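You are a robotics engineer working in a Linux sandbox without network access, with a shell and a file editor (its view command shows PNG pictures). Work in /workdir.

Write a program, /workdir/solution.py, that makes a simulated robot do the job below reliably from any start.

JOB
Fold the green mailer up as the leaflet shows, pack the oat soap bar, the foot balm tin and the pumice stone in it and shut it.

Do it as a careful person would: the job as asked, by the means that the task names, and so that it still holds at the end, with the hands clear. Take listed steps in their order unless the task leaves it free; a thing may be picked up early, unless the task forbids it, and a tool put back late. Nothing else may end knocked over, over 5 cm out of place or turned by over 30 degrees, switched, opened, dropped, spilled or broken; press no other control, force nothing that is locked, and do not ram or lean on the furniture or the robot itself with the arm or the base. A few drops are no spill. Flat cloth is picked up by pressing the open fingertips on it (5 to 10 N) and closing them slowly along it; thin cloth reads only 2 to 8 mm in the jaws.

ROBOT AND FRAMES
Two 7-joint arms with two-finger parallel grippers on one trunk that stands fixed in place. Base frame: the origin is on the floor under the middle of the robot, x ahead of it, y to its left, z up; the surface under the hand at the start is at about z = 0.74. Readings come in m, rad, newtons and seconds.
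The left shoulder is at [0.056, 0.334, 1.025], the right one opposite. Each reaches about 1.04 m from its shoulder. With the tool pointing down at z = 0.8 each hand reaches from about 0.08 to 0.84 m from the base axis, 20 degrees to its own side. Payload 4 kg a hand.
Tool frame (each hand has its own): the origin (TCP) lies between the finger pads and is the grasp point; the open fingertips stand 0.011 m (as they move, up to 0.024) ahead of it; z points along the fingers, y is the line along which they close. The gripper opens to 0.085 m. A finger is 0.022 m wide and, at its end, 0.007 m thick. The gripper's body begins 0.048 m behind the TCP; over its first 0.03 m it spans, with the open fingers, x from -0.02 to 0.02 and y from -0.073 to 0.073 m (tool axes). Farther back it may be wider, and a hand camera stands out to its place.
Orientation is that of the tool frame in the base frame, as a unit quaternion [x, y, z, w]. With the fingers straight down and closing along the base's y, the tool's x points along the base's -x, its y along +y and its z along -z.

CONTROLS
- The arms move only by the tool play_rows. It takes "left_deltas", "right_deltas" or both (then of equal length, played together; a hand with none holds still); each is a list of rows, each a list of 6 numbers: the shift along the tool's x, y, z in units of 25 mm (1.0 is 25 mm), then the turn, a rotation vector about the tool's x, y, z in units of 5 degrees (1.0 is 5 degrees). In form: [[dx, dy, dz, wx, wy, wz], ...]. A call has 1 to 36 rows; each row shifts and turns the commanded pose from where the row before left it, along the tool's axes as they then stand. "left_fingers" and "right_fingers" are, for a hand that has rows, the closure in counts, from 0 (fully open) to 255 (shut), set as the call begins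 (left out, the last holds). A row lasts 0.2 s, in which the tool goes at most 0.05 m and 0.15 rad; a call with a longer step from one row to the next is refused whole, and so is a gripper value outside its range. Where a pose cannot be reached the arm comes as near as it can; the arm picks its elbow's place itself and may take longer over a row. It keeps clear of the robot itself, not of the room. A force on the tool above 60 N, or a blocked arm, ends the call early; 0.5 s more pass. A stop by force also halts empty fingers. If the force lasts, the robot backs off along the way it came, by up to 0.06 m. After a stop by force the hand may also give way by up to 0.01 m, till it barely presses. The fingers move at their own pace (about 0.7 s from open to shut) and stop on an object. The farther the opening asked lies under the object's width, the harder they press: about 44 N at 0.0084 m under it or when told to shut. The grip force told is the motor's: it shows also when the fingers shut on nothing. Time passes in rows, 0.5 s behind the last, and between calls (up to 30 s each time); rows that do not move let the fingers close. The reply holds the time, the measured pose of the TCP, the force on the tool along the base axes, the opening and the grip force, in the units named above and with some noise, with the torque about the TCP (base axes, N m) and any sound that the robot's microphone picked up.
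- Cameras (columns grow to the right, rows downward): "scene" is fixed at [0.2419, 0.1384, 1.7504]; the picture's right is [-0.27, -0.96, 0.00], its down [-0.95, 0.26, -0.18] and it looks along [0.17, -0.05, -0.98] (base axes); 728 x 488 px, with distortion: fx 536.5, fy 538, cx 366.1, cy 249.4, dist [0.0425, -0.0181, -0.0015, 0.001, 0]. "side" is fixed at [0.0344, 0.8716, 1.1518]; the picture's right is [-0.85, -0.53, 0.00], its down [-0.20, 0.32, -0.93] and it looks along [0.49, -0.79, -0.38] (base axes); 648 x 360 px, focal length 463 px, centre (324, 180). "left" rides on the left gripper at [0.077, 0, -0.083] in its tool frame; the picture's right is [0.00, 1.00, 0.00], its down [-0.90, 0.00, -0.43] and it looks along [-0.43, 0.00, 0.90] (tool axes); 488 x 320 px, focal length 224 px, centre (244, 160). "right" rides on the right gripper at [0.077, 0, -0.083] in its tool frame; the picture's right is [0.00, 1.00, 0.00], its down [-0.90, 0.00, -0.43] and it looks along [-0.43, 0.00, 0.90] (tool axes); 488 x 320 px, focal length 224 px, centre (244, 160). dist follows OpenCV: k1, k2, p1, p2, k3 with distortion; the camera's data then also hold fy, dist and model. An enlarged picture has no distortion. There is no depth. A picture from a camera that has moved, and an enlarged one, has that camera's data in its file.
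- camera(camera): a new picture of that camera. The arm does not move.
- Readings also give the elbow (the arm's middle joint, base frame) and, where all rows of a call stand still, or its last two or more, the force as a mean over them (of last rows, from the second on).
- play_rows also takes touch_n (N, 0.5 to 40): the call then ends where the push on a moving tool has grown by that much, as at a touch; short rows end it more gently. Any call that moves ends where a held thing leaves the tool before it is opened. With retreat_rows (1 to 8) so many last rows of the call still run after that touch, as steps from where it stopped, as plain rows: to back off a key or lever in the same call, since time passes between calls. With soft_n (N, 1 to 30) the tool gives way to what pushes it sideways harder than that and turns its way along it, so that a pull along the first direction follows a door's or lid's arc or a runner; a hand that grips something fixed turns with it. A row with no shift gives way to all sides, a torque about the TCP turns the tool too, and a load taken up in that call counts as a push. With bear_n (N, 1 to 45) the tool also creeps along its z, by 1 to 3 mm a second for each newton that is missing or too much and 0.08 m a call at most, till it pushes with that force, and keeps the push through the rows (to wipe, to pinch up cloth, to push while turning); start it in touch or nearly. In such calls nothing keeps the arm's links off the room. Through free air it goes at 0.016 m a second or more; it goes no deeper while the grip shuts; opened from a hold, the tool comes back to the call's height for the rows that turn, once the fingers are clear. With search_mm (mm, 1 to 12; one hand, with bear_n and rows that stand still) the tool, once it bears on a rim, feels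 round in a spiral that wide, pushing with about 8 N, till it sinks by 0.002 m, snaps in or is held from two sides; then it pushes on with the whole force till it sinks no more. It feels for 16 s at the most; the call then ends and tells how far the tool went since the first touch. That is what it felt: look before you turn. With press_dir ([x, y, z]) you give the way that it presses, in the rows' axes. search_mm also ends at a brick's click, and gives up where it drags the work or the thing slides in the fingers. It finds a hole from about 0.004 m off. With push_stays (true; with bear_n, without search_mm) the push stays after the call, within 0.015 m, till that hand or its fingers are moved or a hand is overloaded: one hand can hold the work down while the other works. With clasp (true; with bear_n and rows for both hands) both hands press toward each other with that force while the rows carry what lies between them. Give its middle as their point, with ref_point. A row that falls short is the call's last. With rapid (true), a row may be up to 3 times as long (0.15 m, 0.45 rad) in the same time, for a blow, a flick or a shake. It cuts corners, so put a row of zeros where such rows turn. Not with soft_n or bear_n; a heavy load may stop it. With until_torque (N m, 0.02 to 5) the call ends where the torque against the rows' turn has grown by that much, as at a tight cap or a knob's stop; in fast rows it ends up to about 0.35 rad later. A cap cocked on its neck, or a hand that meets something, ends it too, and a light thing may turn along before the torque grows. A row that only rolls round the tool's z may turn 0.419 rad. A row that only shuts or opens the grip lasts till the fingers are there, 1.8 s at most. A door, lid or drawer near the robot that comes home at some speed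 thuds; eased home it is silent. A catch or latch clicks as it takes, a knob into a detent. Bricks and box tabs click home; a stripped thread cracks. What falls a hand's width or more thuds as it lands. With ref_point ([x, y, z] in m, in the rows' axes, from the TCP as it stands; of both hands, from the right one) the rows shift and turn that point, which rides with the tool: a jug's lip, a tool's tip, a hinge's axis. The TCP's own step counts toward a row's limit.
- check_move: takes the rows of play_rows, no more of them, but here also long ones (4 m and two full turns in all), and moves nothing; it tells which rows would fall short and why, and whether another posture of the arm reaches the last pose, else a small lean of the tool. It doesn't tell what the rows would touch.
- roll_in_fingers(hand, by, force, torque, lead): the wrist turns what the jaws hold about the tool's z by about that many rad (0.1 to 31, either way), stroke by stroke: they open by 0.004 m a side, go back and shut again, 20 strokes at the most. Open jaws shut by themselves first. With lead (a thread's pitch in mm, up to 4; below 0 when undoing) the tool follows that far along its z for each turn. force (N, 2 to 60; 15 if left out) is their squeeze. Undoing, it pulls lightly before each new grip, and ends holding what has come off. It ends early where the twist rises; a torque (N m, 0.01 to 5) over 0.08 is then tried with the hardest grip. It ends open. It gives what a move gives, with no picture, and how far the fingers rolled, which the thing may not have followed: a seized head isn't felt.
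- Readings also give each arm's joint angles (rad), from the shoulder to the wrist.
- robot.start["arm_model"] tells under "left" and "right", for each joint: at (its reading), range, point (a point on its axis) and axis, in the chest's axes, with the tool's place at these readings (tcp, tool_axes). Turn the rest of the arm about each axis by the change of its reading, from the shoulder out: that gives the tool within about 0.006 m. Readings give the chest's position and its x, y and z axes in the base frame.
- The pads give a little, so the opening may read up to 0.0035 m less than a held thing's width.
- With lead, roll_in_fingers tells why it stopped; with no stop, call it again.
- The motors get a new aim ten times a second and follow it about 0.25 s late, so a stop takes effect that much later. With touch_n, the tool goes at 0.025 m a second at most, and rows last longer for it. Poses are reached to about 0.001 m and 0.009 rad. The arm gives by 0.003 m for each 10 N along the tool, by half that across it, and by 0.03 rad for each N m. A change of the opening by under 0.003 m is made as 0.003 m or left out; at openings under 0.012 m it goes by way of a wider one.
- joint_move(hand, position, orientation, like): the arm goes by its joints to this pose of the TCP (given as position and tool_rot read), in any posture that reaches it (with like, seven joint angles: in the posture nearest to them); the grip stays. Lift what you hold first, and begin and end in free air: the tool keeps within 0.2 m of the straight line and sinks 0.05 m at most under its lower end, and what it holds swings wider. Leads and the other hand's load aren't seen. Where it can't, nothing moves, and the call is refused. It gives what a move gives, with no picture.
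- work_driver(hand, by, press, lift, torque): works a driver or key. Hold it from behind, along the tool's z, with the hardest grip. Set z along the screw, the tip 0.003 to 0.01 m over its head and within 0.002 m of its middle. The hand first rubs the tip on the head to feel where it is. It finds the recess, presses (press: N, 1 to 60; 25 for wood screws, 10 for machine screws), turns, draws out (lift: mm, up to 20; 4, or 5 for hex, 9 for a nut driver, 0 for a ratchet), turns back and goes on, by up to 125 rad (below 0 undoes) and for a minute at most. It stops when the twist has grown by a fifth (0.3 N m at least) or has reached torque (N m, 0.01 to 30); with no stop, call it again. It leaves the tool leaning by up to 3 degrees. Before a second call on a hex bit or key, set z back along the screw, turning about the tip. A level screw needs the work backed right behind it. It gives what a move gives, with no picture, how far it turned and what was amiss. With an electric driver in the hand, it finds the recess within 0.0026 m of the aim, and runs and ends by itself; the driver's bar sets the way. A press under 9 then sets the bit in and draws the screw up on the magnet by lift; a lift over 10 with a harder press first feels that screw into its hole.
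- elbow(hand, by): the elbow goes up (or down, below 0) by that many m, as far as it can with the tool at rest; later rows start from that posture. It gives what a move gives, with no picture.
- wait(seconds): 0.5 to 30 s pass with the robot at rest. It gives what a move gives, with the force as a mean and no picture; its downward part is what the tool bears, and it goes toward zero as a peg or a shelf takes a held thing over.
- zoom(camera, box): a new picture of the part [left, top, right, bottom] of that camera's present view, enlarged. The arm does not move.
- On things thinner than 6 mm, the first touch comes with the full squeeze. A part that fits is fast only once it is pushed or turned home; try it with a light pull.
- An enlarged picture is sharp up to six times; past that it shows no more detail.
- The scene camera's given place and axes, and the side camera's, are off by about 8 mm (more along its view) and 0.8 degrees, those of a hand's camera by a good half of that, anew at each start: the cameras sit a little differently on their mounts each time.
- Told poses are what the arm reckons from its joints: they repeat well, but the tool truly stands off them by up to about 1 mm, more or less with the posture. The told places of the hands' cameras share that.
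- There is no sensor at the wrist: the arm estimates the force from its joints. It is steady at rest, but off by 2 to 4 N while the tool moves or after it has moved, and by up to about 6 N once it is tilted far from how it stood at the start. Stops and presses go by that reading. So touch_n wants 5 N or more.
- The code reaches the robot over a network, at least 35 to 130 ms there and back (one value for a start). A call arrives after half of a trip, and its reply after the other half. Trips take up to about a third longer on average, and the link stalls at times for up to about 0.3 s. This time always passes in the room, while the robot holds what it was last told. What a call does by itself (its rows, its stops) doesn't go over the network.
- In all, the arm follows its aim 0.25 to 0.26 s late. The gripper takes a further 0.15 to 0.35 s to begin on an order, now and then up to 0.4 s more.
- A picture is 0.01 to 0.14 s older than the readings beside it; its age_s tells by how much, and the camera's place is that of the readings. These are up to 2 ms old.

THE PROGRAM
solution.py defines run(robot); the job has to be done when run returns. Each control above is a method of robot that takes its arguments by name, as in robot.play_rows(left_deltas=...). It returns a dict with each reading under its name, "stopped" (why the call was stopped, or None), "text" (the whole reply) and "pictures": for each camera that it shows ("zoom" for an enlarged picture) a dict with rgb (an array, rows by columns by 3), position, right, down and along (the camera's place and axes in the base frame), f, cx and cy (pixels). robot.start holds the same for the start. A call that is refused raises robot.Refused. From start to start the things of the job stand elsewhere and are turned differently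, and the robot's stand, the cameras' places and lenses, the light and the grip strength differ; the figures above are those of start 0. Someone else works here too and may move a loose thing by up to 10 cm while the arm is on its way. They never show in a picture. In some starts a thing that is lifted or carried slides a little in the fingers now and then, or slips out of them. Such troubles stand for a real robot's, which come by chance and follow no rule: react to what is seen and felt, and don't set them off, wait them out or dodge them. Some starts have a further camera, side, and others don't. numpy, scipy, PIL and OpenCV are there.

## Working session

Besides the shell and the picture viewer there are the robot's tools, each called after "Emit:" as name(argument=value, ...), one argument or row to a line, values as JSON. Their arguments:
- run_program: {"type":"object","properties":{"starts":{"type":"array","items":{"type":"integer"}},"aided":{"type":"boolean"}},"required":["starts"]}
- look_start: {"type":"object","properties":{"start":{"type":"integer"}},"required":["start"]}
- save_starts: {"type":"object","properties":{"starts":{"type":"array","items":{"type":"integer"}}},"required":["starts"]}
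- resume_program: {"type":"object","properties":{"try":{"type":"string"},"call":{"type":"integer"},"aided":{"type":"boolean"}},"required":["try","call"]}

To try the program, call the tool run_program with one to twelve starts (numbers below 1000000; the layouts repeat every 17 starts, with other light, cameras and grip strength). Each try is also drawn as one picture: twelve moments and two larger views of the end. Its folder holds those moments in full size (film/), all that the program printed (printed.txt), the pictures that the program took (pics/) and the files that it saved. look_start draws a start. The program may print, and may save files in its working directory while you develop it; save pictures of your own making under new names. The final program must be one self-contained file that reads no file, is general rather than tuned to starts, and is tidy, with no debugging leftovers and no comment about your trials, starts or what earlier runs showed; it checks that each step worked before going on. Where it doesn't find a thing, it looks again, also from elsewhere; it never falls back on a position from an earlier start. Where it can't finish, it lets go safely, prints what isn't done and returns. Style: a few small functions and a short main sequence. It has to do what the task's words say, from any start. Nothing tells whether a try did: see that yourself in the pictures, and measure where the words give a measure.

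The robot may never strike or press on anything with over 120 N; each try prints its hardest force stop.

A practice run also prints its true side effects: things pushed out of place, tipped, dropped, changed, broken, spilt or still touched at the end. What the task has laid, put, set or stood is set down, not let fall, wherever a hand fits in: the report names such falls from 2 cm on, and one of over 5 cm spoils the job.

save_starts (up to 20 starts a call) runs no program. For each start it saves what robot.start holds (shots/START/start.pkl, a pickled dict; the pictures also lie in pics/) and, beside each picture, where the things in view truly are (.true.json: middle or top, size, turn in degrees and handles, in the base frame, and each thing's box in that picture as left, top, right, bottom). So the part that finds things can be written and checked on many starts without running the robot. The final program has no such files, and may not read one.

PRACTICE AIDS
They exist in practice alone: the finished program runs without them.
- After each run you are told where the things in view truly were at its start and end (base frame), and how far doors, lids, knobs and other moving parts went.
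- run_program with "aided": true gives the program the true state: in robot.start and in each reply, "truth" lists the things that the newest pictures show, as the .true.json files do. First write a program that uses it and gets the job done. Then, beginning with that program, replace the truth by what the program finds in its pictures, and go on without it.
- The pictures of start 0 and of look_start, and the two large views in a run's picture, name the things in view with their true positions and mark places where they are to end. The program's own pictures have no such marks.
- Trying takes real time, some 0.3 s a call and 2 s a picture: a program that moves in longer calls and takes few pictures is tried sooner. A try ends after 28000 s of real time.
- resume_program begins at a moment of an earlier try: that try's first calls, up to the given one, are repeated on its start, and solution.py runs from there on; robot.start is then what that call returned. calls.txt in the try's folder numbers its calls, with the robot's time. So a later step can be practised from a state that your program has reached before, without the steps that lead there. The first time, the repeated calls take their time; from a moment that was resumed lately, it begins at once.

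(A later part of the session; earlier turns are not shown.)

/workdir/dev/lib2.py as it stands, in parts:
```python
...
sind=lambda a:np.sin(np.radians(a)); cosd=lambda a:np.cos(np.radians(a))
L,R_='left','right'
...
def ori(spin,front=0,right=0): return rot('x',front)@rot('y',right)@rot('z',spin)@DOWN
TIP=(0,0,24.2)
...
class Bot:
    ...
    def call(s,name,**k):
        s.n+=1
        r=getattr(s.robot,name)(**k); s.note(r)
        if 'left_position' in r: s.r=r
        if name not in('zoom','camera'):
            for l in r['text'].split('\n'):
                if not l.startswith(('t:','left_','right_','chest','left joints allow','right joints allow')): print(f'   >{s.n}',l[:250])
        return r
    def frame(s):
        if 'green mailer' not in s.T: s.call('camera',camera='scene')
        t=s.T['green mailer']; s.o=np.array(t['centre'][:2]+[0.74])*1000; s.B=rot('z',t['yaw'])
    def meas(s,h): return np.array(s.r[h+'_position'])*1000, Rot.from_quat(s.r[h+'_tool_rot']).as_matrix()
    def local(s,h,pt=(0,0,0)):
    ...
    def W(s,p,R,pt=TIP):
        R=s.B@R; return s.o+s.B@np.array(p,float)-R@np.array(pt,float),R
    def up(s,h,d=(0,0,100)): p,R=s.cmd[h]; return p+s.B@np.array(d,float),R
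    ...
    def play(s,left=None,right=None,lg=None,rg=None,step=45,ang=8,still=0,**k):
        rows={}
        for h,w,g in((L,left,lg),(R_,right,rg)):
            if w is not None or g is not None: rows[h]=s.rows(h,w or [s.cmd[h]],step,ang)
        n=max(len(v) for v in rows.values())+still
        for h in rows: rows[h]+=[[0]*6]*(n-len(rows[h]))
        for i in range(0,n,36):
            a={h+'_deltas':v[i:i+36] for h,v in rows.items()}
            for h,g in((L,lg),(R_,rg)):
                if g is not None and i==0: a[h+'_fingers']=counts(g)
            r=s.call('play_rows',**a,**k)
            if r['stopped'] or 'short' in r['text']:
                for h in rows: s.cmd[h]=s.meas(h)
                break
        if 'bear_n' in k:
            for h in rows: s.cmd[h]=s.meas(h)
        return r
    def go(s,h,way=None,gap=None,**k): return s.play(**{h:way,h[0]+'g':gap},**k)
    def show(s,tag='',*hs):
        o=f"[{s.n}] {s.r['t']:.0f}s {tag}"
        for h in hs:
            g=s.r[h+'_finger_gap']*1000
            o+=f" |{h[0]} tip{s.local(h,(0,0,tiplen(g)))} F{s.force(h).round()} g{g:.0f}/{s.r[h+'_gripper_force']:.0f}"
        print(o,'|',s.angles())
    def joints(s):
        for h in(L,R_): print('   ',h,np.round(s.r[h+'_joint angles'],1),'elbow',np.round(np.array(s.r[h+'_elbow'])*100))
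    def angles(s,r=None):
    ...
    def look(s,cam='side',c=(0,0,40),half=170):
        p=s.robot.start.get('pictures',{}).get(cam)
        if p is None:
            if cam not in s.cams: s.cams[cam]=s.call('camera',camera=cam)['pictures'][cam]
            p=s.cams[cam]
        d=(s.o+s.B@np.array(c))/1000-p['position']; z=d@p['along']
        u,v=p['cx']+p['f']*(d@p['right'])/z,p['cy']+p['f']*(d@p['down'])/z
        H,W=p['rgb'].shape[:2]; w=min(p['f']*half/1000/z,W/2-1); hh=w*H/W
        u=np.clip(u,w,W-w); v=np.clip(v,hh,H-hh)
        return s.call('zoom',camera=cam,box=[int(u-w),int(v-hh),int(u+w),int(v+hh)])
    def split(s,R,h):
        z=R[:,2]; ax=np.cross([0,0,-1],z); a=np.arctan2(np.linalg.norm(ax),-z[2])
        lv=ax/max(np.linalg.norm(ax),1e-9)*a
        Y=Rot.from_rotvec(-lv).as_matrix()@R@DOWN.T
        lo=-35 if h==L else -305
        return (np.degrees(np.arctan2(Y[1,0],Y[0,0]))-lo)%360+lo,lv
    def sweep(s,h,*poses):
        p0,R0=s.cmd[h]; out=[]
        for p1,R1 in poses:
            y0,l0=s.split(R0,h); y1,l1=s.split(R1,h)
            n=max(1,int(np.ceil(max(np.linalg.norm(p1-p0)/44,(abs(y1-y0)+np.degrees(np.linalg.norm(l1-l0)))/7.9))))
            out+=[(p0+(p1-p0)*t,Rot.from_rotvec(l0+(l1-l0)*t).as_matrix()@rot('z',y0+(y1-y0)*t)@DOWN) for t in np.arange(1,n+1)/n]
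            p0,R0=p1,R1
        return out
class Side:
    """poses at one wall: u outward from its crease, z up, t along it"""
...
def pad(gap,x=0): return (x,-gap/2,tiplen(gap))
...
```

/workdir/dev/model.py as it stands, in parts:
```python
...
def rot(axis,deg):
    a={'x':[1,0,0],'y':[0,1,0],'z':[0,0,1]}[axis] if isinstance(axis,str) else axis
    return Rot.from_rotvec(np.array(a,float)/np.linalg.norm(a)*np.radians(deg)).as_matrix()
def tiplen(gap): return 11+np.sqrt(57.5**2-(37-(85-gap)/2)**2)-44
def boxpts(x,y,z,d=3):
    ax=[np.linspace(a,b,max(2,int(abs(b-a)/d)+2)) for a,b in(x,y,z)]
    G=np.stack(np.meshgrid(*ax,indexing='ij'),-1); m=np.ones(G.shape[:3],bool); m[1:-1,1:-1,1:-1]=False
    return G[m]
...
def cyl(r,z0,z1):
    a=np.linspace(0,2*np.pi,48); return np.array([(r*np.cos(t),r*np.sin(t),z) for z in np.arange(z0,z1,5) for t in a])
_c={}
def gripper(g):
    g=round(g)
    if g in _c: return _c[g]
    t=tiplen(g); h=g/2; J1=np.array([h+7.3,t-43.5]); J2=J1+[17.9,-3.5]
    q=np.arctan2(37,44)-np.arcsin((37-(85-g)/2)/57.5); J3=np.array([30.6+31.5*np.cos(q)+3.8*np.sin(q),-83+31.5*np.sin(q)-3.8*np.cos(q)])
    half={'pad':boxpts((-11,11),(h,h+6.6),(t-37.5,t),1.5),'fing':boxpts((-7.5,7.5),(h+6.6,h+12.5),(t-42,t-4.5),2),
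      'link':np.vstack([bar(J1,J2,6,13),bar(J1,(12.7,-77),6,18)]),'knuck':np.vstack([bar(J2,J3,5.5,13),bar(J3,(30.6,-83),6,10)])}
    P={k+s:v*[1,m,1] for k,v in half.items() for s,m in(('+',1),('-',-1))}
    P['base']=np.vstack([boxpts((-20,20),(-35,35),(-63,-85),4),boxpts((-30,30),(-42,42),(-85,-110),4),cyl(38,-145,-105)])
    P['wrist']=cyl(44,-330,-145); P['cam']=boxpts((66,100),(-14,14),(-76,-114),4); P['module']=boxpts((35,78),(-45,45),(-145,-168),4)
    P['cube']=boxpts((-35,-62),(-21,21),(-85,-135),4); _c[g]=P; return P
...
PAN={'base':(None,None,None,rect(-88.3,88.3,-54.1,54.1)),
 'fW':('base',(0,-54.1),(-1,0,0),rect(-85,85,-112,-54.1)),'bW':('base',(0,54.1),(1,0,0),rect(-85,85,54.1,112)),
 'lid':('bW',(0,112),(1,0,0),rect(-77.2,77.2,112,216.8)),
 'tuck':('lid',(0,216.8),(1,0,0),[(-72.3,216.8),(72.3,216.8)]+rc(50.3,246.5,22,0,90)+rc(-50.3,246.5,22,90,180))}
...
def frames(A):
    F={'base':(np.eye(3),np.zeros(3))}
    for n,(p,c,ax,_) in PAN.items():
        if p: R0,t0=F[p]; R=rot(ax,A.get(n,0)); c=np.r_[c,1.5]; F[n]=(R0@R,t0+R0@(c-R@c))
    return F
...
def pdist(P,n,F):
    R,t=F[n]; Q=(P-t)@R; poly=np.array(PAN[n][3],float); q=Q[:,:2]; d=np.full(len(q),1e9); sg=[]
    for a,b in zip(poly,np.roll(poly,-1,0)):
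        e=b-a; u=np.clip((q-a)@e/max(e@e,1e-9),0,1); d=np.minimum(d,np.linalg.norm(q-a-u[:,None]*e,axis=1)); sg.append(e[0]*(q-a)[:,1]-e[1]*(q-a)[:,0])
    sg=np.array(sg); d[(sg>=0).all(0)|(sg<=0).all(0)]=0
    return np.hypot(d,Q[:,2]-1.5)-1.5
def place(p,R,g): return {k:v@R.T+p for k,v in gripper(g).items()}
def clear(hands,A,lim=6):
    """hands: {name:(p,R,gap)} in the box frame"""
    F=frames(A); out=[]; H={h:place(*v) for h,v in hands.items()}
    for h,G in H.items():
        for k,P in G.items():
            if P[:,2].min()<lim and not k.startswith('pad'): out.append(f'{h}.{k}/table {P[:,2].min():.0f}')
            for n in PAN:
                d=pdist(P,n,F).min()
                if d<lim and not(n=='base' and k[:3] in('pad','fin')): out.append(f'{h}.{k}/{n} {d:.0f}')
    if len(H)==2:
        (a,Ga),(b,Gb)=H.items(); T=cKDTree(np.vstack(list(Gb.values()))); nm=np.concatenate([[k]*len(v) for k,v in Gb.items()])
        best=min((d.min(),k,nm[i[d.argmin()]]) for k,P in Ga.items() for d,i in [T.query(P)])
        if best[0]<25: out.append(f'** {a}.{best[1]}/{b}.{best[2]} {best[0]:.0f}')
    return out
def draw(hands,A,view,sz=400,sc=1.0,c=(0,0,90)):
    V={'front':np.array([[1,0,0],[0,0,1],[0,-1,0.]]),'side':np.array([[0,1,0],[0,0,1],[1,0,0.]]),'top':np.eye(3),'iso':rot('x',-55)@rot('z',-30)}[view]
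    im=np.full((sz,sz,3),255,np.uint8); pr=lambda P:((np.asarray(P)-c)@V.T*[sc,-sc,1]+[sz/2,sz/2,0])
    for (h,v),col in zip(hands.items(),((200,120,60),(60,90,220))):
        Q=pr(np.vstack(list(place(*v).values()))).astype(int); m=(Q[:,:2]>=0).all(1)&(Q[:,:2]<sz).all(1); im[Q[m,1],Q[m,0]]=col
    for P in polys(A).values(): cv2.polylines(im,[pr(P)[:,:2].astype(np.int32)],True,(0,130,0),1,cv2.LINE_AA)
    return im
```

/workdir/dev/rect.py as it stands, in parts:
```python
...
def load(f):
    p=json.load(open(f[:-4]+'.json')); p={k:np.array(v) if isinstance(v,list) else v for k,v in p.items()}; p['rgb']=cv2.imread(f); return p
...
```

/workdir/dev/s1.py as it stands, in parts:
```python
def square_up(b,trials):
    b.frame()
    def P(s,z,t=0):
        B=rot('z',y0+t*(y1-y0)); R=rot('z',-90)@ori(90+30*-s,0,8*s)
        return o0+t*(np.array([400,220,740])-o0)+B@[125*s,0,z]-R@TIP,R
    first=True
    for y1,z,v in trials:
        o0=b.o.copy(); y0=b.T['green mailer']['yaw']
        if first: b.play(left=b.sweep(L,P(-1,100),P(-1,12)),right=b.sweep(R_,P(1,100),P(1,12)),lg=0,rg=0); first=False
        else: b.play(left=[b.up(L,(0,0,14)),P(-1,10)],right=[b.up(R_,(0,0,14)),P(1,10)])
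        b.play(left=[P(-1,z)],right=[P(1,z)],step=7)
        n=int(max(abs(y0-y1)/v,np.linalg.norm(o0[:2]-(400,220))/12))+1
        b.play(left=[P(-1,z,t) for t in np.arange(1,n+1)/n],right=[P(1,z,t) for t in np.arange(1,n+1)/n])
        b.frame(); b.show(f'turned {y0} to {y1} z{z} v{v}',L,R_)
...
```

View /workdir/dev/a.png

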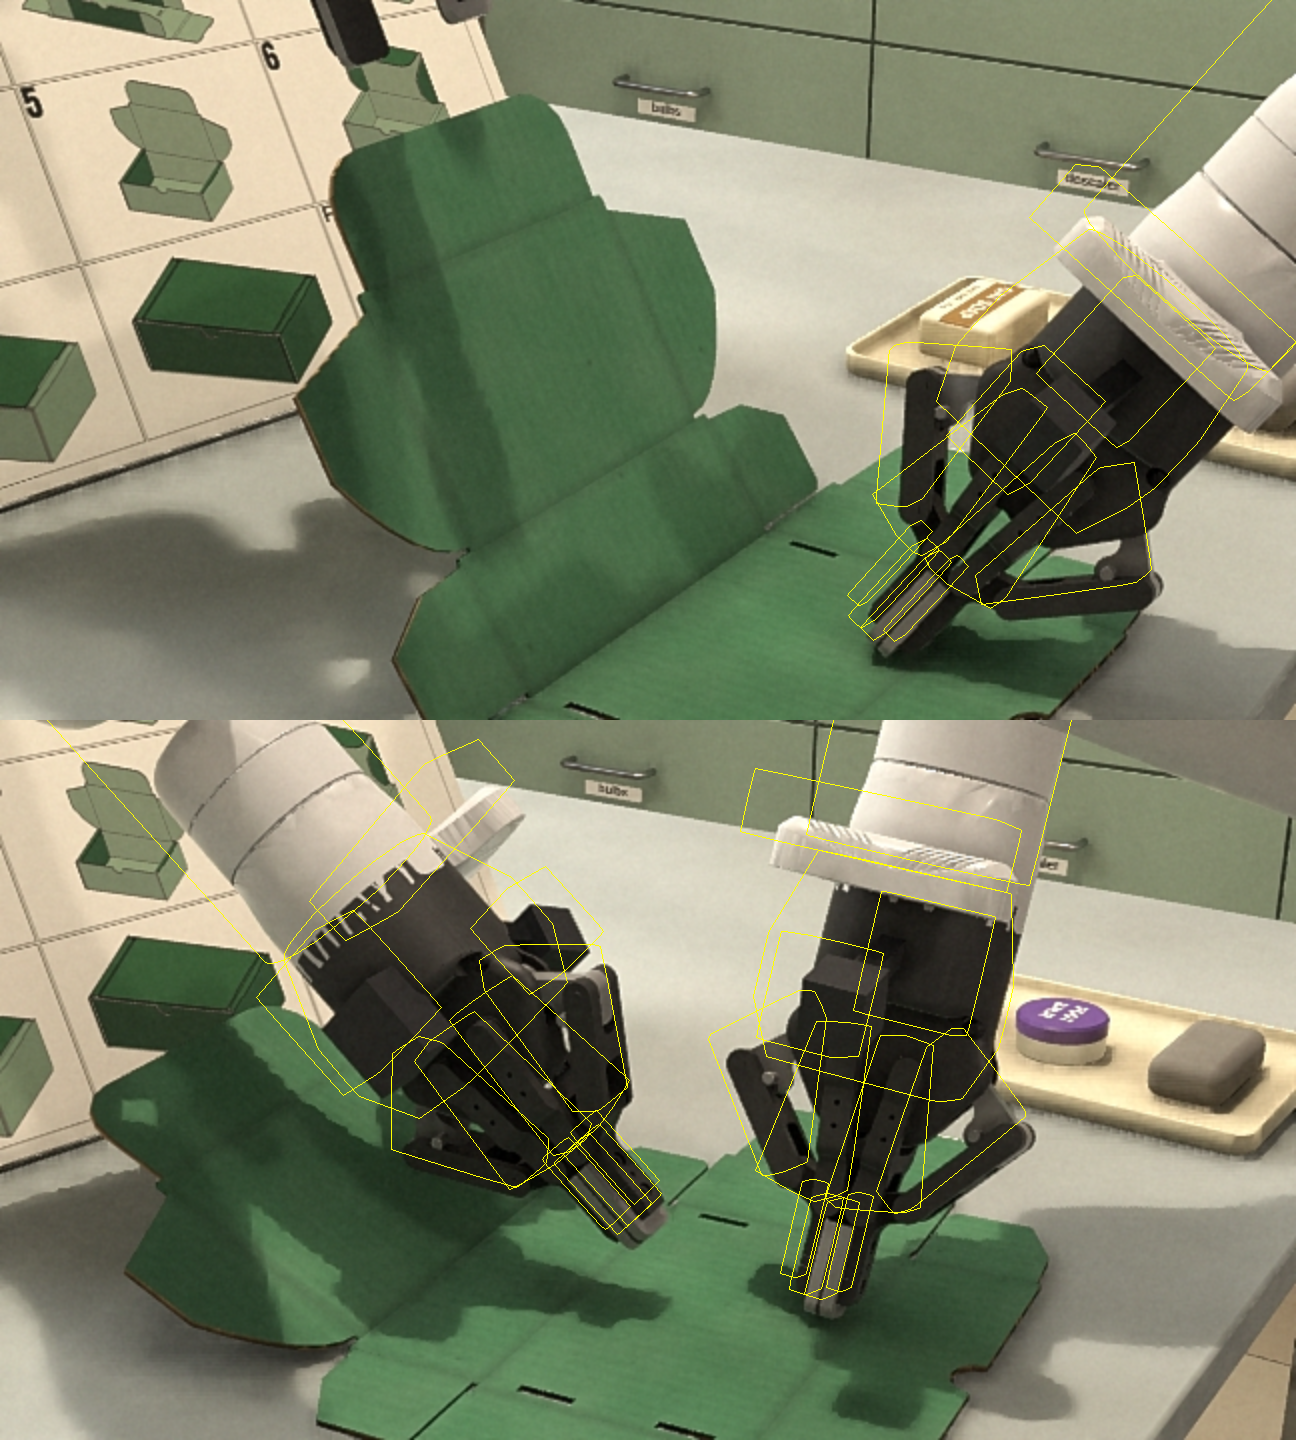

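```bash
cd /workdir; sed -i "s/P\['cam'\]=boxpts((66,100),(-14,14),(-76,-114),4); P\['module'\]=boxpts((35,78),(-45,45),(-145,-168),4)/P['cam']=boxpts((64,96),(-13,13),(-75,-107),4); P['module']=boxpts((35,74),(-45,45),(-138,-160),4)/; s/P\['wrist'\]=cyl(44,-330,-145)/P['wrist']=cyl(42,-330,-145)/" dev/model.py
cat > dev/dry.py <<'E'
"""kinematic dry run of solution.py with clearance report: python3 dev/dry.py [first call to report] [calls to draw]"""
import sys,types; sys.path.insert(0,'/workdir/dev')
from model import *
class Fake:
    def __init__(s):
        D=np.diag([-1.,1,-1]); s.P={'left':[np.array([400,420,1030.]),D.copy(),85],'right':[np.array([400,-50,1030.]),D.copy(),85]}
        s.t=0; s.n=0; s.A={}; s.skip=(); s.start=s.reply(); s.first=int(sys.argv[1]) if len(sys.argv)>1 else 0; s.drw=[int(a) for a in sys.argv[2:]]; s.ims=[]; s.dry=True
    def reply(s):
        r={'text':'','stopped':None,'t':s.t,'truth':[{'name':'green mailer','centre':[.4,.22,.741],'yaw':-90,'tilt':0}],'pictures':{}}
        for h,(p,R,g) in s.P.items(): r.update({h+'_position':p/1000,h+'_tool_rot':Rot.from_matrix(R).as_quat(),h+'_finger_gap':g/1000,h+'_force':[0,0,0],h+'_gripper_force':0,h+'_joint angles':[0],h+'_elbow':[0]})
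        return r
    def hands(s):
        B=rot('z',-90); return {h[0].upper():(B.T@(p-[400,220,740]),B.T@R,g) for h,(p,R,g) in s.P.items()}
    def play_rows(s,**k):
        s.n+=1; worst={}
        for h in s.P:
            if h+'_fingers' in k: s.P[h][2]=85*(1-k[h+'_fingers']/255)
        n=len(k.get('left_deltas') or k['right_deltas']); s.t+=.2*n+.6
        for i in range(n):
            for h,v in s.P.items():
                if h+'_deltas' in k:
                    d=np.array(k[h+'_deltas'][i]); v[0]=v[0]+v[1]@d[:3]*25; v[1]=v[1]@Rot.from_rotvec(np.radians(d[3:]*5)).as_matrix()
            if s.n>=s.first:
                for o in clear(s.hands(),s.A,4):
                    key,val=o.rsplit(' ',1)
                    if key.split('/')[1] not in s.skip and float(val)<worst.get(key,(99,))[0]: worst[key]=(float(val),i)
        if worst: print(f'  call {s.n}/{n} rows:',', '.join(f'{k} {v[0]:.0f}@{v[1]}' for k,v in worst.items()))
        if s.n in s.drw: s.ims.append(np.vstack([draw(s.hands(),s.A,v) for v in('front','side')]))
        return s.reply()
    def __getattr__(s,n): return lambda **k:s.reply()
m=types.ModuleType('m'); exec(open('/workdir/solution.py').read(),m.__dict__)
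m.Bot.look=lambda *a,**k:None; m.Bot.joints=lambda s:None
f=Fake(); m.Bot.show=lambda s,tag='',*a:f.n>=f.first and print(f'[{f.n}] {f.t:.0f}s {tag}')
def hint(s,skip='',**A): f.A.update(A); f.skip=skip.split()
m.Bot.hint=hint
m.run(f)
if f.ims: cv2.imwrite('/workdir/dev/a.png',np.hstack(f.ims))
E
cat >> dev/lib2.py <<'E'
Bot.hint=lambda *a,**k:None
def hand(s): return R_ if s>0 else L
def scoop(b,S,length,pre,rs,lean,G=50):
    """from the table in front of the edge: lift by friction, roll a corner under; returns E(angle,inset,lean,roll)"""
    C=pad(G,9*rs)
    def E(a,pre,lean,roll=24,yaw=2): return S((length-pre)*cosd(a),(length-pre)*sind(a)-1,lean,C,roll*rs,yaw*rs)
    A=lambda z:np.degrees(np.arcsin(z/length))
    return E,[E(0,pre,4,0,-2),E(0,pre,4,0,-2),E(A(6),pre,4,0,-2),E(A(10),pre,4,10,-2),E(A(15),pre,4,24,-2)]
E
cat > dev/s2.py <<'E'
def front_wall(b):
    b.hint(bW=58,lid=6)
    S=Side(b,R_,0,54,1,30); G=50; C=pad(G,9); H=ori(270,10,-28)
    b.play(left=b.sweep(L,b.W((-30,120,270),ori(180)),b.W((-20,20,230),ori(225,5,-15)),b.W((15,25,60),H),b.W((15,25,12),H)),
           right=b.sweep(R_,b.up(R_,(0,-10,30)),S(68,50,4,C),S(68,10,4,C)),lg=0,rg=G)
    b.play(right=[S(68,-1.5,4,C,0,-2)],left=[b.W((15,25,-6),H)],step=5); b.frame(); b.show('down',L,R_); b.joints()
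    b.hint('fW RfE LfE')
    E,way=scoop(b,S,58,9,1,40)
    b.go(R_,way+[E(17,9,20,24,0),E(20,9,40)],step=5,ang=6); b.show('rolled',R_)
    b.go(R_,[E(30,11,45),E(42,12,45,16),E(55,12,45,6,0),E(68,12,45,0,0)],step=10); b.show('68',R_)
    b.go(R_,[E(a,12,45,0,0) for a in range(80,131,10)],step=12); b.show('130',R_); b.look(c=(0,-20,60))
    b.go(R_,[E(a,12,45,0,0) for a in range(120,69,-10)]+[E(60,12,45,0,0),E(52,12,45,0,0),E(45,-25,45,0,0)],step=12); b.show('off',R_)
    b.hint(fW=66)
def ears(b,s):
    h=hand(s); spin=0 if s>0 else 180; n='LR'[s>0]
    for sy in(-1,1):
        def P(x,y,z,out,front=0): return b.W((s*x,sy*y,z),ori(spin,front*(sy>0),s*out))
        b.hint('')
        b.go(h,b.sweep(h,*([b.up(h,(0,-10,20))] if sy<0 else [P(160,-30,100,30),P(175,60,50,40)]),P(150,102,40,38),P(116,100,16,38)),0); b.show('behind',h)
        b.hint(n+'fb'[sy>0]+'E')
        b.go(h,[P(116,80,16,36),P(114,60,18,30),P(108,42,22,20,5)],step=10); b.show('ear a',h)
        b.go(h,[P(92,30,24,10,10),P(74,31,24,0,15),P(58,43,24,0,15)],step=10); b.show('ear b',h); b.look(c=(s*60,0,50))
        b.go(h,[P(74,31,26,0,15),P(92,26,30,10,15),P(105,15,75,15,15)],step=12); b.show('off',h)
        b.hint(**{n+'fb'[sy>0]+'E':78})
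def hold(b,s):
    H=ori(180+90*-s if s<0 else -90,10,28*s); return [b.W((0,10,120),H),b.W((0,10,12),H)],b.W((0,10,-6),H)
E
cat > dev/e.py <<'E'
def run(robot):
    b=Bot(robot); b.frame()
    if hasattr(robot,'dry'): b.play(left=b.sweep(L,b.W((-35,139,229),ori(180,-25))),right=b.sweep(R_,b.W((18,-41,6),ori(0,33,20))),rg=0)
    front_wall(b); ears(b,1)
E
cat dev/lib2.py dev/s1.py dev/s2.py dev/e.py > solution.py; time python3 dev/dry.py 2
```

```text
   >1 
  call 2/22 rows: ** L.cube/R.module 4@19
   >2 
  call 3/4 rows: L.cam/lid -1@3, L.fing-/table -9@3, R.pad+/fW -1@2, R.fing+/fW 4@2, R.fing-/table 2@2, L.fing+/table -0@3
   >3 
[3] 10s down
  call 4/19 rows: L.fing+/table -0@0, L.fing-/table -9@0, L.cam/lid -1@0, R.fing-/table 2@0, ** L.cube/R.cam 9@5
   >4 
[4] 15s rolled
  call 5/7 rows: L.fing+/table -0@0, L.fing-/table -9@0, L.cam/lid -1@0
   >5 
[5] 17s 68
  call 6/6 rows: L.fing+/table -0@0, L.fing-/table -9@0, L.cam/lid -1@0, ** L.knuck+/R.fing+ 8@1, ** L.knuck+/R.pad+ 1@3
   >6 
[6] 18s 130
  call 7/12 rows: L.fing+/table -0@0, L.fing-/table -9@0, L.cam/lid -1@0, ** L.knuck+/R.pad+ 1@0, ** L.knuck+/R.fing+ 8@3
   >7 
[7] 21s off
  call 8/10 rows: L.fing+/table -0@0, L.fing-/table -9@0, L.cam/lid -1@0
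   >8 
[8] 24s behind
  call 9/9 rows: L.fing+/table -0@0, L.fing-/table -9@0, L.cam/lid -1@0
   >9 
[9] 26s ear a
  call 10/8 rows: L.fing+/table -0@0, L.fing-/table -9@0, L.cam/lid -1@0, ** L.base/R.cam 1@5, ** L.cube/R.cam 1@7
   >10 
[10] 29s ear b
  call 11/9 rows: L.fing+/table -0@0, L.fing-/table -9@0, L.cam/lid -1@0, ** L.base/R.cam 1@0
   >11 
[11] 31s off
  call 12/8 rows: L.fing+/table -0@0, L.fing-/table -9@0, L.cam/lid -1@0
   >12 
[12] 33s behind
  call 13/9 rows: L.fing+/table -0@0, L.fing-/table -9@0, L.cam/lid -1@0
   >13 
[13] 36s ear a
  call 14/8 rows: L.fing+/table -0@0, L.fing-/table -9@0, L.cam/lid -1@0, ** L.base/R.cam 0@5
   >14 
[14] 38s ear b
  call 15/9 rows: L.fing+/table -0@0, L.fing-/table -9@0, L.cam/lid -1@0, ** L.base/R.cam 1@0
   >15 
[15] 40s off
real	1m15.893s
user	1m15.098s
sys	0m0.207s
```

```bash
cd /workdir; python3 - <<'E'
s=open('dev/model.py').read()
s=s[:s.index('def clear(')]+'''def clear(hands,A,lim=6,only=None):
    """hands: {name:(p,R,gap)} in the box frame"""
    F=frames(A); out=[]; H={h:place(*v) for h,v in hands.items()}
    S={h:(np.array([(P.min(0)+P.max(0))/2 for P in G.values()]),np.array([np.linalg.norm(P.max(0)-P.min(0))/2 for P in G.values()])) for h,G in H.items()}
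    for h,G in H.items():
        if only and h not in only: continue
        ks=list(G); low=G['pad+'][:,2].min()<1 or G['pad-'][:,2].min()<1
        for k,P in G.items():
            if P[:,2].min()<lim and not(k[:3]=='pad' or low and k[:3]=='fin'): out.append(f'{h}.{k}/table {P[:,2].min():.0f}')
        for n in PAN:
            for i in np.nonzero(pdist(S[h][0],n,F)-S[h][1]<lim)[0]:
                k=ks[i]
                if n=='base' and k[:3] in('pad','fin'): continue
                d=pdist(G[k],n,F).min()
                if d<lim: out.append(f'{h}.{k}/{n} {d:.0f}')
    if len(H)==2:
        (a,Ga),(b,Gb)=H.items(); ka,kb=list(Ga),list(Gb); best=(20,)
        D=np.linalg.norm(S[a][0][:,None]-S[b][0],axis=2)-S[a][1][:,None]-S[b][1]
        for i,j in zip(*np.nonzero(D<20)):
            best=min(best,(cKDTree(Ga[ka[i]][::3]).query(Gb[kb[j]][::3],distance_upper_bound=20)[0].min(),ka[i],kb[j]))
        if best[0]<20: out.append(f'** {a}.{best[1]}/{b}.{best[2]} {best[0]:.0f}')
    return out
'''+s[s.index('def draw('):]
s=s.replace("(t-37.5,t),1.5)","(t-37.5,t),2.5)").replace("(t-42,t-4.5),2)","(t-42,t-4.5),3)").replace("def boxpts(x,y,z,d=3)","def boxpts(x,y,z,d=4)").replace("np.linspace(0,2*np.pi,48)","np.linspace(0,2*np.pi,32)").replace("np.arange(z0,z1,5)","np.arange(z0,z1,8)")
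open('dev/model.py','w').write(s)
s=open('dev/dry.py').read()
s=s.replace("clear(s.hands(),s.A,4)","clear(s.hands(),s.A,4,[h[0].upper() for h in s.P if h+'_deltas' in k])").replace("'text':''","'text':'t:'")
s=s.replace("            if s.n>=s.first:\n","            s.log.append((s.n,s.hands(),dict(s.A)))\n            if s.n>=s.first:\n").replace("s.t=0;","s.log=[]; s.t=0;")
s+="import pickle; pickle.dump(f.log,open('/workdir/dev/log.pkl','wb'))\n"
open('dev/dry.py','w').write(s)
E
cat > dev/opt.py <<'E'
"""best holding pose for one hand against the other hand's logged path and some blank states"""
import sys,pickle; sys.path.insert(0,'/workdir/dev')
from model import *
DOWN=np.diag([-1.,1,-1])
def best(other,calls,states,xs,ys,spins,fronts,rights,top=8):
    log=pickle.load(open('/workdir/dev/log.pkl','rb'))
    P=[np.vstack(list(place(*H[other]).values()))[::5] for n,H,A in log if n in calls]
    rng=np.random.default_rng(0); Q=[]
    for A in states:
        for n,(R,t) in frames(A).items():
            poly=np.array(PAN[n][3],np.float32); g=np.mgrid[poly[:,0].min():poly[:,0].max()+.1:4,poly[:,1].min():poly[:,1].max()+.1:4].reshape(2,-1).T
            g=g[[cv2.pointPolygonTest(poly,tuple(map(float,q)),False)>=0 for q in g]]; g=np.c_[g,np.full(len(g),1.5)]@R.T+t; Q.append(g[g[:,2]>4])
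    T1=cKDTree(np.vstack(P)) if P else None; T2=cKDTree(np.vstack(Q)); G=gripper(0); pts=np.vstack(list(G.values()))[::5]; body=pts[:,2]<-20; out=[]
    for x in xs:
      for y in ys:
        for sp in spins:
          for f in fronts:
            for r in rights:
                R=rot('x',f)@rot('y',r)@rot('z',sp)@DOWN; W=(pts-[0,0,24.2])@R.T+[x,y,6]
                d2=min(T2.query(W,distance_upper_bound=40)[0].min(),W[body,2].min()-3,40)
                if d2<4: continue
                d1=min(T1.query(W,distance_upper_bound=60)[0].min(),60) if T1 else 60
                out.append((round(min(d1/1.5,d2),1),round(d1),round(d2),x,y,sp,f,r))
    for o in sorted(out,reverse=True)[:top]: print(o)
E
time python3 dev/dry.py 99; python3 - <<'E'
import sys; sys.path.insert(0,'/workdir/dev')
from opt import *
print('front'); best('R',(3,4,5,6,7),[dict(bW=58,lid=6,fW=a) for a in(60,90,110,130)]+[dict(bW=66,lid=10)],(-10,10),(5,15,25),(180,210,240,270),(-10,0,10),(-25,-35,-45))
print('ears'); best('R',range(8,16),[dict(bW=a,lid=6,fW=a+5) for a in(58,80)],(-10,-40,-65),(-10,10),(180,210,240,270),(0,10,20),(-25,-35,-45))
E
```

```text
front
ears
(np.float64(13.5), 47, 14, -65, -10, 270, 0, -45)
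(np.float64(12.8), 22, 13, -65, 10, 240, 20, -25)
(np.float64(11.6), 33, 12, -65, -10, 270, 20, -35)
(np.float64(11.4), 41, 11, -65, 10, 240, 20, -35)
(np.float64(10.9), 18, 11, -40, 10, 240, 20, -35)
(np.float64(10.1), 22, 10, -65, -10, 270, 20, -25)
(np.float64(9.9), 36, 10, -65, 10, 210, 10, -45)
(np.float64(9.9), 22, 10, -65, -10, 240, 10, -25)
real	0m0.869s
user	0m0.722s
sys	0m0.132s
```

```bash
cd /workdir; sed -i 's/out.append((round(min(d1\/1.5,d2),1)/out.append((round(float(min(d1\/1.5,d2)),1)/' dev/opt.py; python3 - <<'E'
import sys; sys.path.insert(0,'/workdir/dev')
from opt import *
print('front scoop'); best('R',(3,4,5),[dict(bW=58,lid=6,fW=a) for a in(30,60)],(0,),(10,25,40),(180,210,240,270),(-20,-10,0,10),(-15,-25,-35,-45),5)
print('front over'); best('R',(5,6,7),[dict(bW=60,lid=8,fW=a) for a in(60,90,110,130)],(0,-20),(10,25,40),(180,210,240,270),(-20,-10,0,10),(-15,-25,-35,-45),5)
print('front over far'); best('R',(5,6,7),[dict(bW=60,lid=8,fW=a) for a in(60,90,110,130)],(-65,-100),(10,25,40),(180,210,240,270),(-20,-10,0,10),(-15,-25,-35,-45),5)
E
```

```text
front scoop
(18.7, 28, 21, 0, 25, 240, 10, -35)
(17.2, 26, 22, 0, 10, 210, 0, -35)
(16.6, 31, 17, 0, 10, 180, 0, -45)
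(16.2, 24, 19, 0, 25, 210, 10, -35)
(16.1, 29, 16, 0, 25, 180, 10, -45)
front over
(9.4, 25, 9, -20, 25, 210, 0, -15)
(9.1, 39, 9, -20, 25, 210, 0, -25)
(9.1, 20, 9, 0, 25, 210, 0, -25)
(8.0, 37, 8, -20, 25, 240, 10, -35)
(8.0, 22, 8, 0, 25, 240, 10, -35)
front over far
(20.0, 60, 20, -100, 10, 270, -10, -35)
(19.7, 60, 20, -100, 25, 270, 10, -35)
(19.6, 60, 20, -100, 25, 270, 0, -35)
(19.4, 60, 19, -100, 25, 270, -10, -35)
(17.0, 60, 17, -100, 10, 270, -20, -25)
```

```bash
cd /workdir; cat > dev/s2.py <<'E'
def holder(b,s,x,y,front,out,turn=60):
    """hand s presses at (x,y) leaning to its own side: (approach poses, pressed pose)"""
    H=ori(90-s*(90+turn),front,s*out); return [b.W((x,y,12),H,TIP+np.array([0,0,60])),b.W((x,y,12),H)],b.W((x,y,-6),H)
def front_wall(b):
    b.hint(bW=58,lid=6)
    S=Side(b,R_,0,54,1,28); G=50; C=pad(G,9); way,press=holder(b,-1,0,25,10,35)
    b.play(left=b.sweep(L,b.W((-30,120,270),ori(180)),b.W((-60,0,230),ori(210,5,-20)),*way),
           right=b.sweep(R_,b.up(R_,(0,-10,30)),S(68,50,4,C),S(68,10,4,C)),lg=0,rg=G)
    b.play(right=[S(68,-1.5,4,C,0,-2)],left=[press],step=5); b.frame(); b.show('down',L,R_); b.joints()
    b.hint('fW RfE LfE')
    E,way=scoop(b,S,58,9,1,40)
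    b.go(R_,way+[E(17,9,20,24,0),E(20,9,40)],step=5,ang=6); b.show('rolled',R_)
    b.go(R_,[E(30,11,45),E(42,12,45,16),E(55,12,45,6,0),E(68,12,45,0,0)],step=10); b.show('68',R_)
    b.go(R_,[E(a,12,45,0,0) for a in range(80,131,10)],step=12); b.show('130',R_); b.look(c=(0,-20,60))
    b.go(R_,[E(a,12,45,0,0) for a in range(120,69,-10)]+[E(60,12,45,0,0),E(52,12,45,0,0),E(45,-25,45,0,0)],step=12); b.show('off',R_)
    b.hint(fW=66)
def ears(b,s,first):
    h,g=hand(s),hand(-s); spin=0 if s>0 else 180; n='LR'[s>0]
    for sy in(-1,1):
        def P(x,y,z,out,front=0): return b.W((s*x,sy*y,z),ori(spin,front*(sy>0),s*out))
        b.hint('')
        if sy<0:
            way,press=holder(b,-s,-s*(65 if s>0 else 45),5,15,28)
            b.play(**{h:b.sweep(h,*first[h],P(150,102,40,38),P(116,100,16,38)),g:b.sweep(g,*first[g],*way),h[0]+'g':0,g[0]+'g':0})
            b.go(g,[press],step=6); b.frame()
        else: b.go(h,b.sweep(h,P(160,-20,80,30),P(170,70,45,38),P(150,102,30,38),P(116,100,16,38)))
        b.show('behind',h)
        b.hint(n+'fb'[sy>0]+'E')
        b.go(h,[P(116,80,16,36),P(114,60,18,30),P(108,42,22,20,5)],step=10); b.show('ear a',h)
        b.go(h,[P(92,30,24,10,10),P(74,31,24,0,15),P(58,43,24,0,15)],step=10); b.show('ear b',h); b.look(c=(s*60,0,50))
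        b.go(h,[P(74,31,26,0,15),P(92,24,30,10,15),P(110,5,40,15,15),P(130,0,70,25,10)],step=12); b.show('off',h)
        b.hint(**{n+'fb'[sy>0]+'E':78})
def side_up(b,s,first=None):
    h,g=hand(s),hand(-s); n='LR'[s>0]; G=50; rs=-s; C=pad(G,9*rs)
    S=Side(b,h,90*s,88.3,s,0)
    k={h:b.sweep(h,*(first[h] if first else []),S(130,70,4,C),S(130,10,4,C)),h[0]+'g':G}; way,press=holder(b,-s,-s*20,5,15,25)
    if first: k.update({g:b.sweep(g,*first[g],*way),g[0]+'g':0})
    b.play(**k); b.play(**{h:[S(130,-1.5,4,C,0,-2*rs)],**({g:[press]} if first else {})},step=5); b.frame(); b.show('down',h)
    b.hint(f'{n}oW {n}Wt {n}iW')
    E,way=scoop(b,S,120.2,5,rs,40)
    b.go(h,way+[E(11,4,18,24,0),E(15,2,34)],step=5,ang=6); b.show('rolled',h)
    b.go(h,[E(24,3,40),E(34,6,40),E(44,12,40,16),E(56,16,38,6,0),E(68,18,34,0,0)],step=20); b.show('68',h)
    b.go(h,[E(a,18,30,0,0) for a in range(80,121,10)],step=20); b.show('120',h); b.look(c=(s*60,0,50))
    b.go(h,[E(a,18,30,0,0) for a in range(110,59,-10)]+[E(52,18,34,0,0),E(45,10,38,0,0),E(42,-25,38,0,0),E(55,-60,30,0,0)],step=20); b.show('off',h)
    b.hint(**{n+'oW':55,n+'iW':5,n+'Wt':5})
E
cat > dev/e.py <<'E'
def run(robot):
    b=Bot(robot); b.frame()
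    if hasattr(robot,'dry'): b.play(left=b.sweep(L,b.W((-35,139,229),ori(180,-25))),right=b.sweep(R_,b.W((18,-41,6),ori(0,33,20))),rg=0)
    front_wall(b)
    ears(b,1,{R_:[b.up(R_,(30,-10,10))],L:[b.up(L,(0,0,15))]})
    ears(b,-1,{L:[b.up(L,(-30,-10,50)),b.W((-160,-40,90),ori(200,10,-35))],R_:[b.W((110,-5,100),ori(-30,15,25))]})
    side_up(b,-1)
    side_up(b,1,{R_:[b.up(R_,(20,-10,90))],L:[b.W((-90,0,170),ori(160,15,-25))]})
E
cat dev/lib2.py dev/s1.py dev/s2.py dev/e.py > solution.py; time python3 dev/dry.py 2
```

```text
  call 3/4 rows: R.pad+/fW -1@2, R.fing+/fW 4@2
[3] 10s down
[4] 14s rolled
[5] 16s 68
[6] 18s 130
[7] 21s off
  call 9/3 rows: L.fing-/LoW 1@2, L.pad-/LoW 3@2
[9] 25s behind
[10] 27s ear a
[11] 29s ear b
[12] 32s off
[13] 34s behind
[14] 36s ear a
[15] 38s ear b
[16] 41s off
  call 17/14 rows: R.knuck+/RbE 3@11
  call 18/3 rows: R.link+/RfE -1@2, R.knuck+/RbE -1@1, R.link-/RfE 4@2, R.base/RfE -0@2
[18] 46s behind
[19] 48s ear a
  call 20/8 rows: ** L.cam/R.base 19@7
[20] 50s ear b
[21] 53s off
[22] 55s behind
[23] 57s ear a
  call 24/8 rows: ** L.cam/R.cam 12@7
[24] 60s ear b
[25] 62s off
  call 27/3 rows: L.pad-/LiW -1@2, L.fing-/LiW 4@2
[27] 68s down
[28] 72s rolled
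[29] 74s 68
[30] 76s 120
[31] 79s off
  call 32/28 rows: R.fing+/RbE 1@0, R.link+/RbE 3@0
  call 33/4 rows: R.pad+/RiW -1@2, L.knuck-/LbE 1@3, R.fing+/RiW 4@2
[33] 87s down
[34] 91s rolled
[35] 93s 68
  call 36/6 rows: ** L.base/R.pad+ 11@5
[36] 95s 120
[37] 98s off
real	0m5.297s
user	0m5.258s
sys	0m0.069s
```

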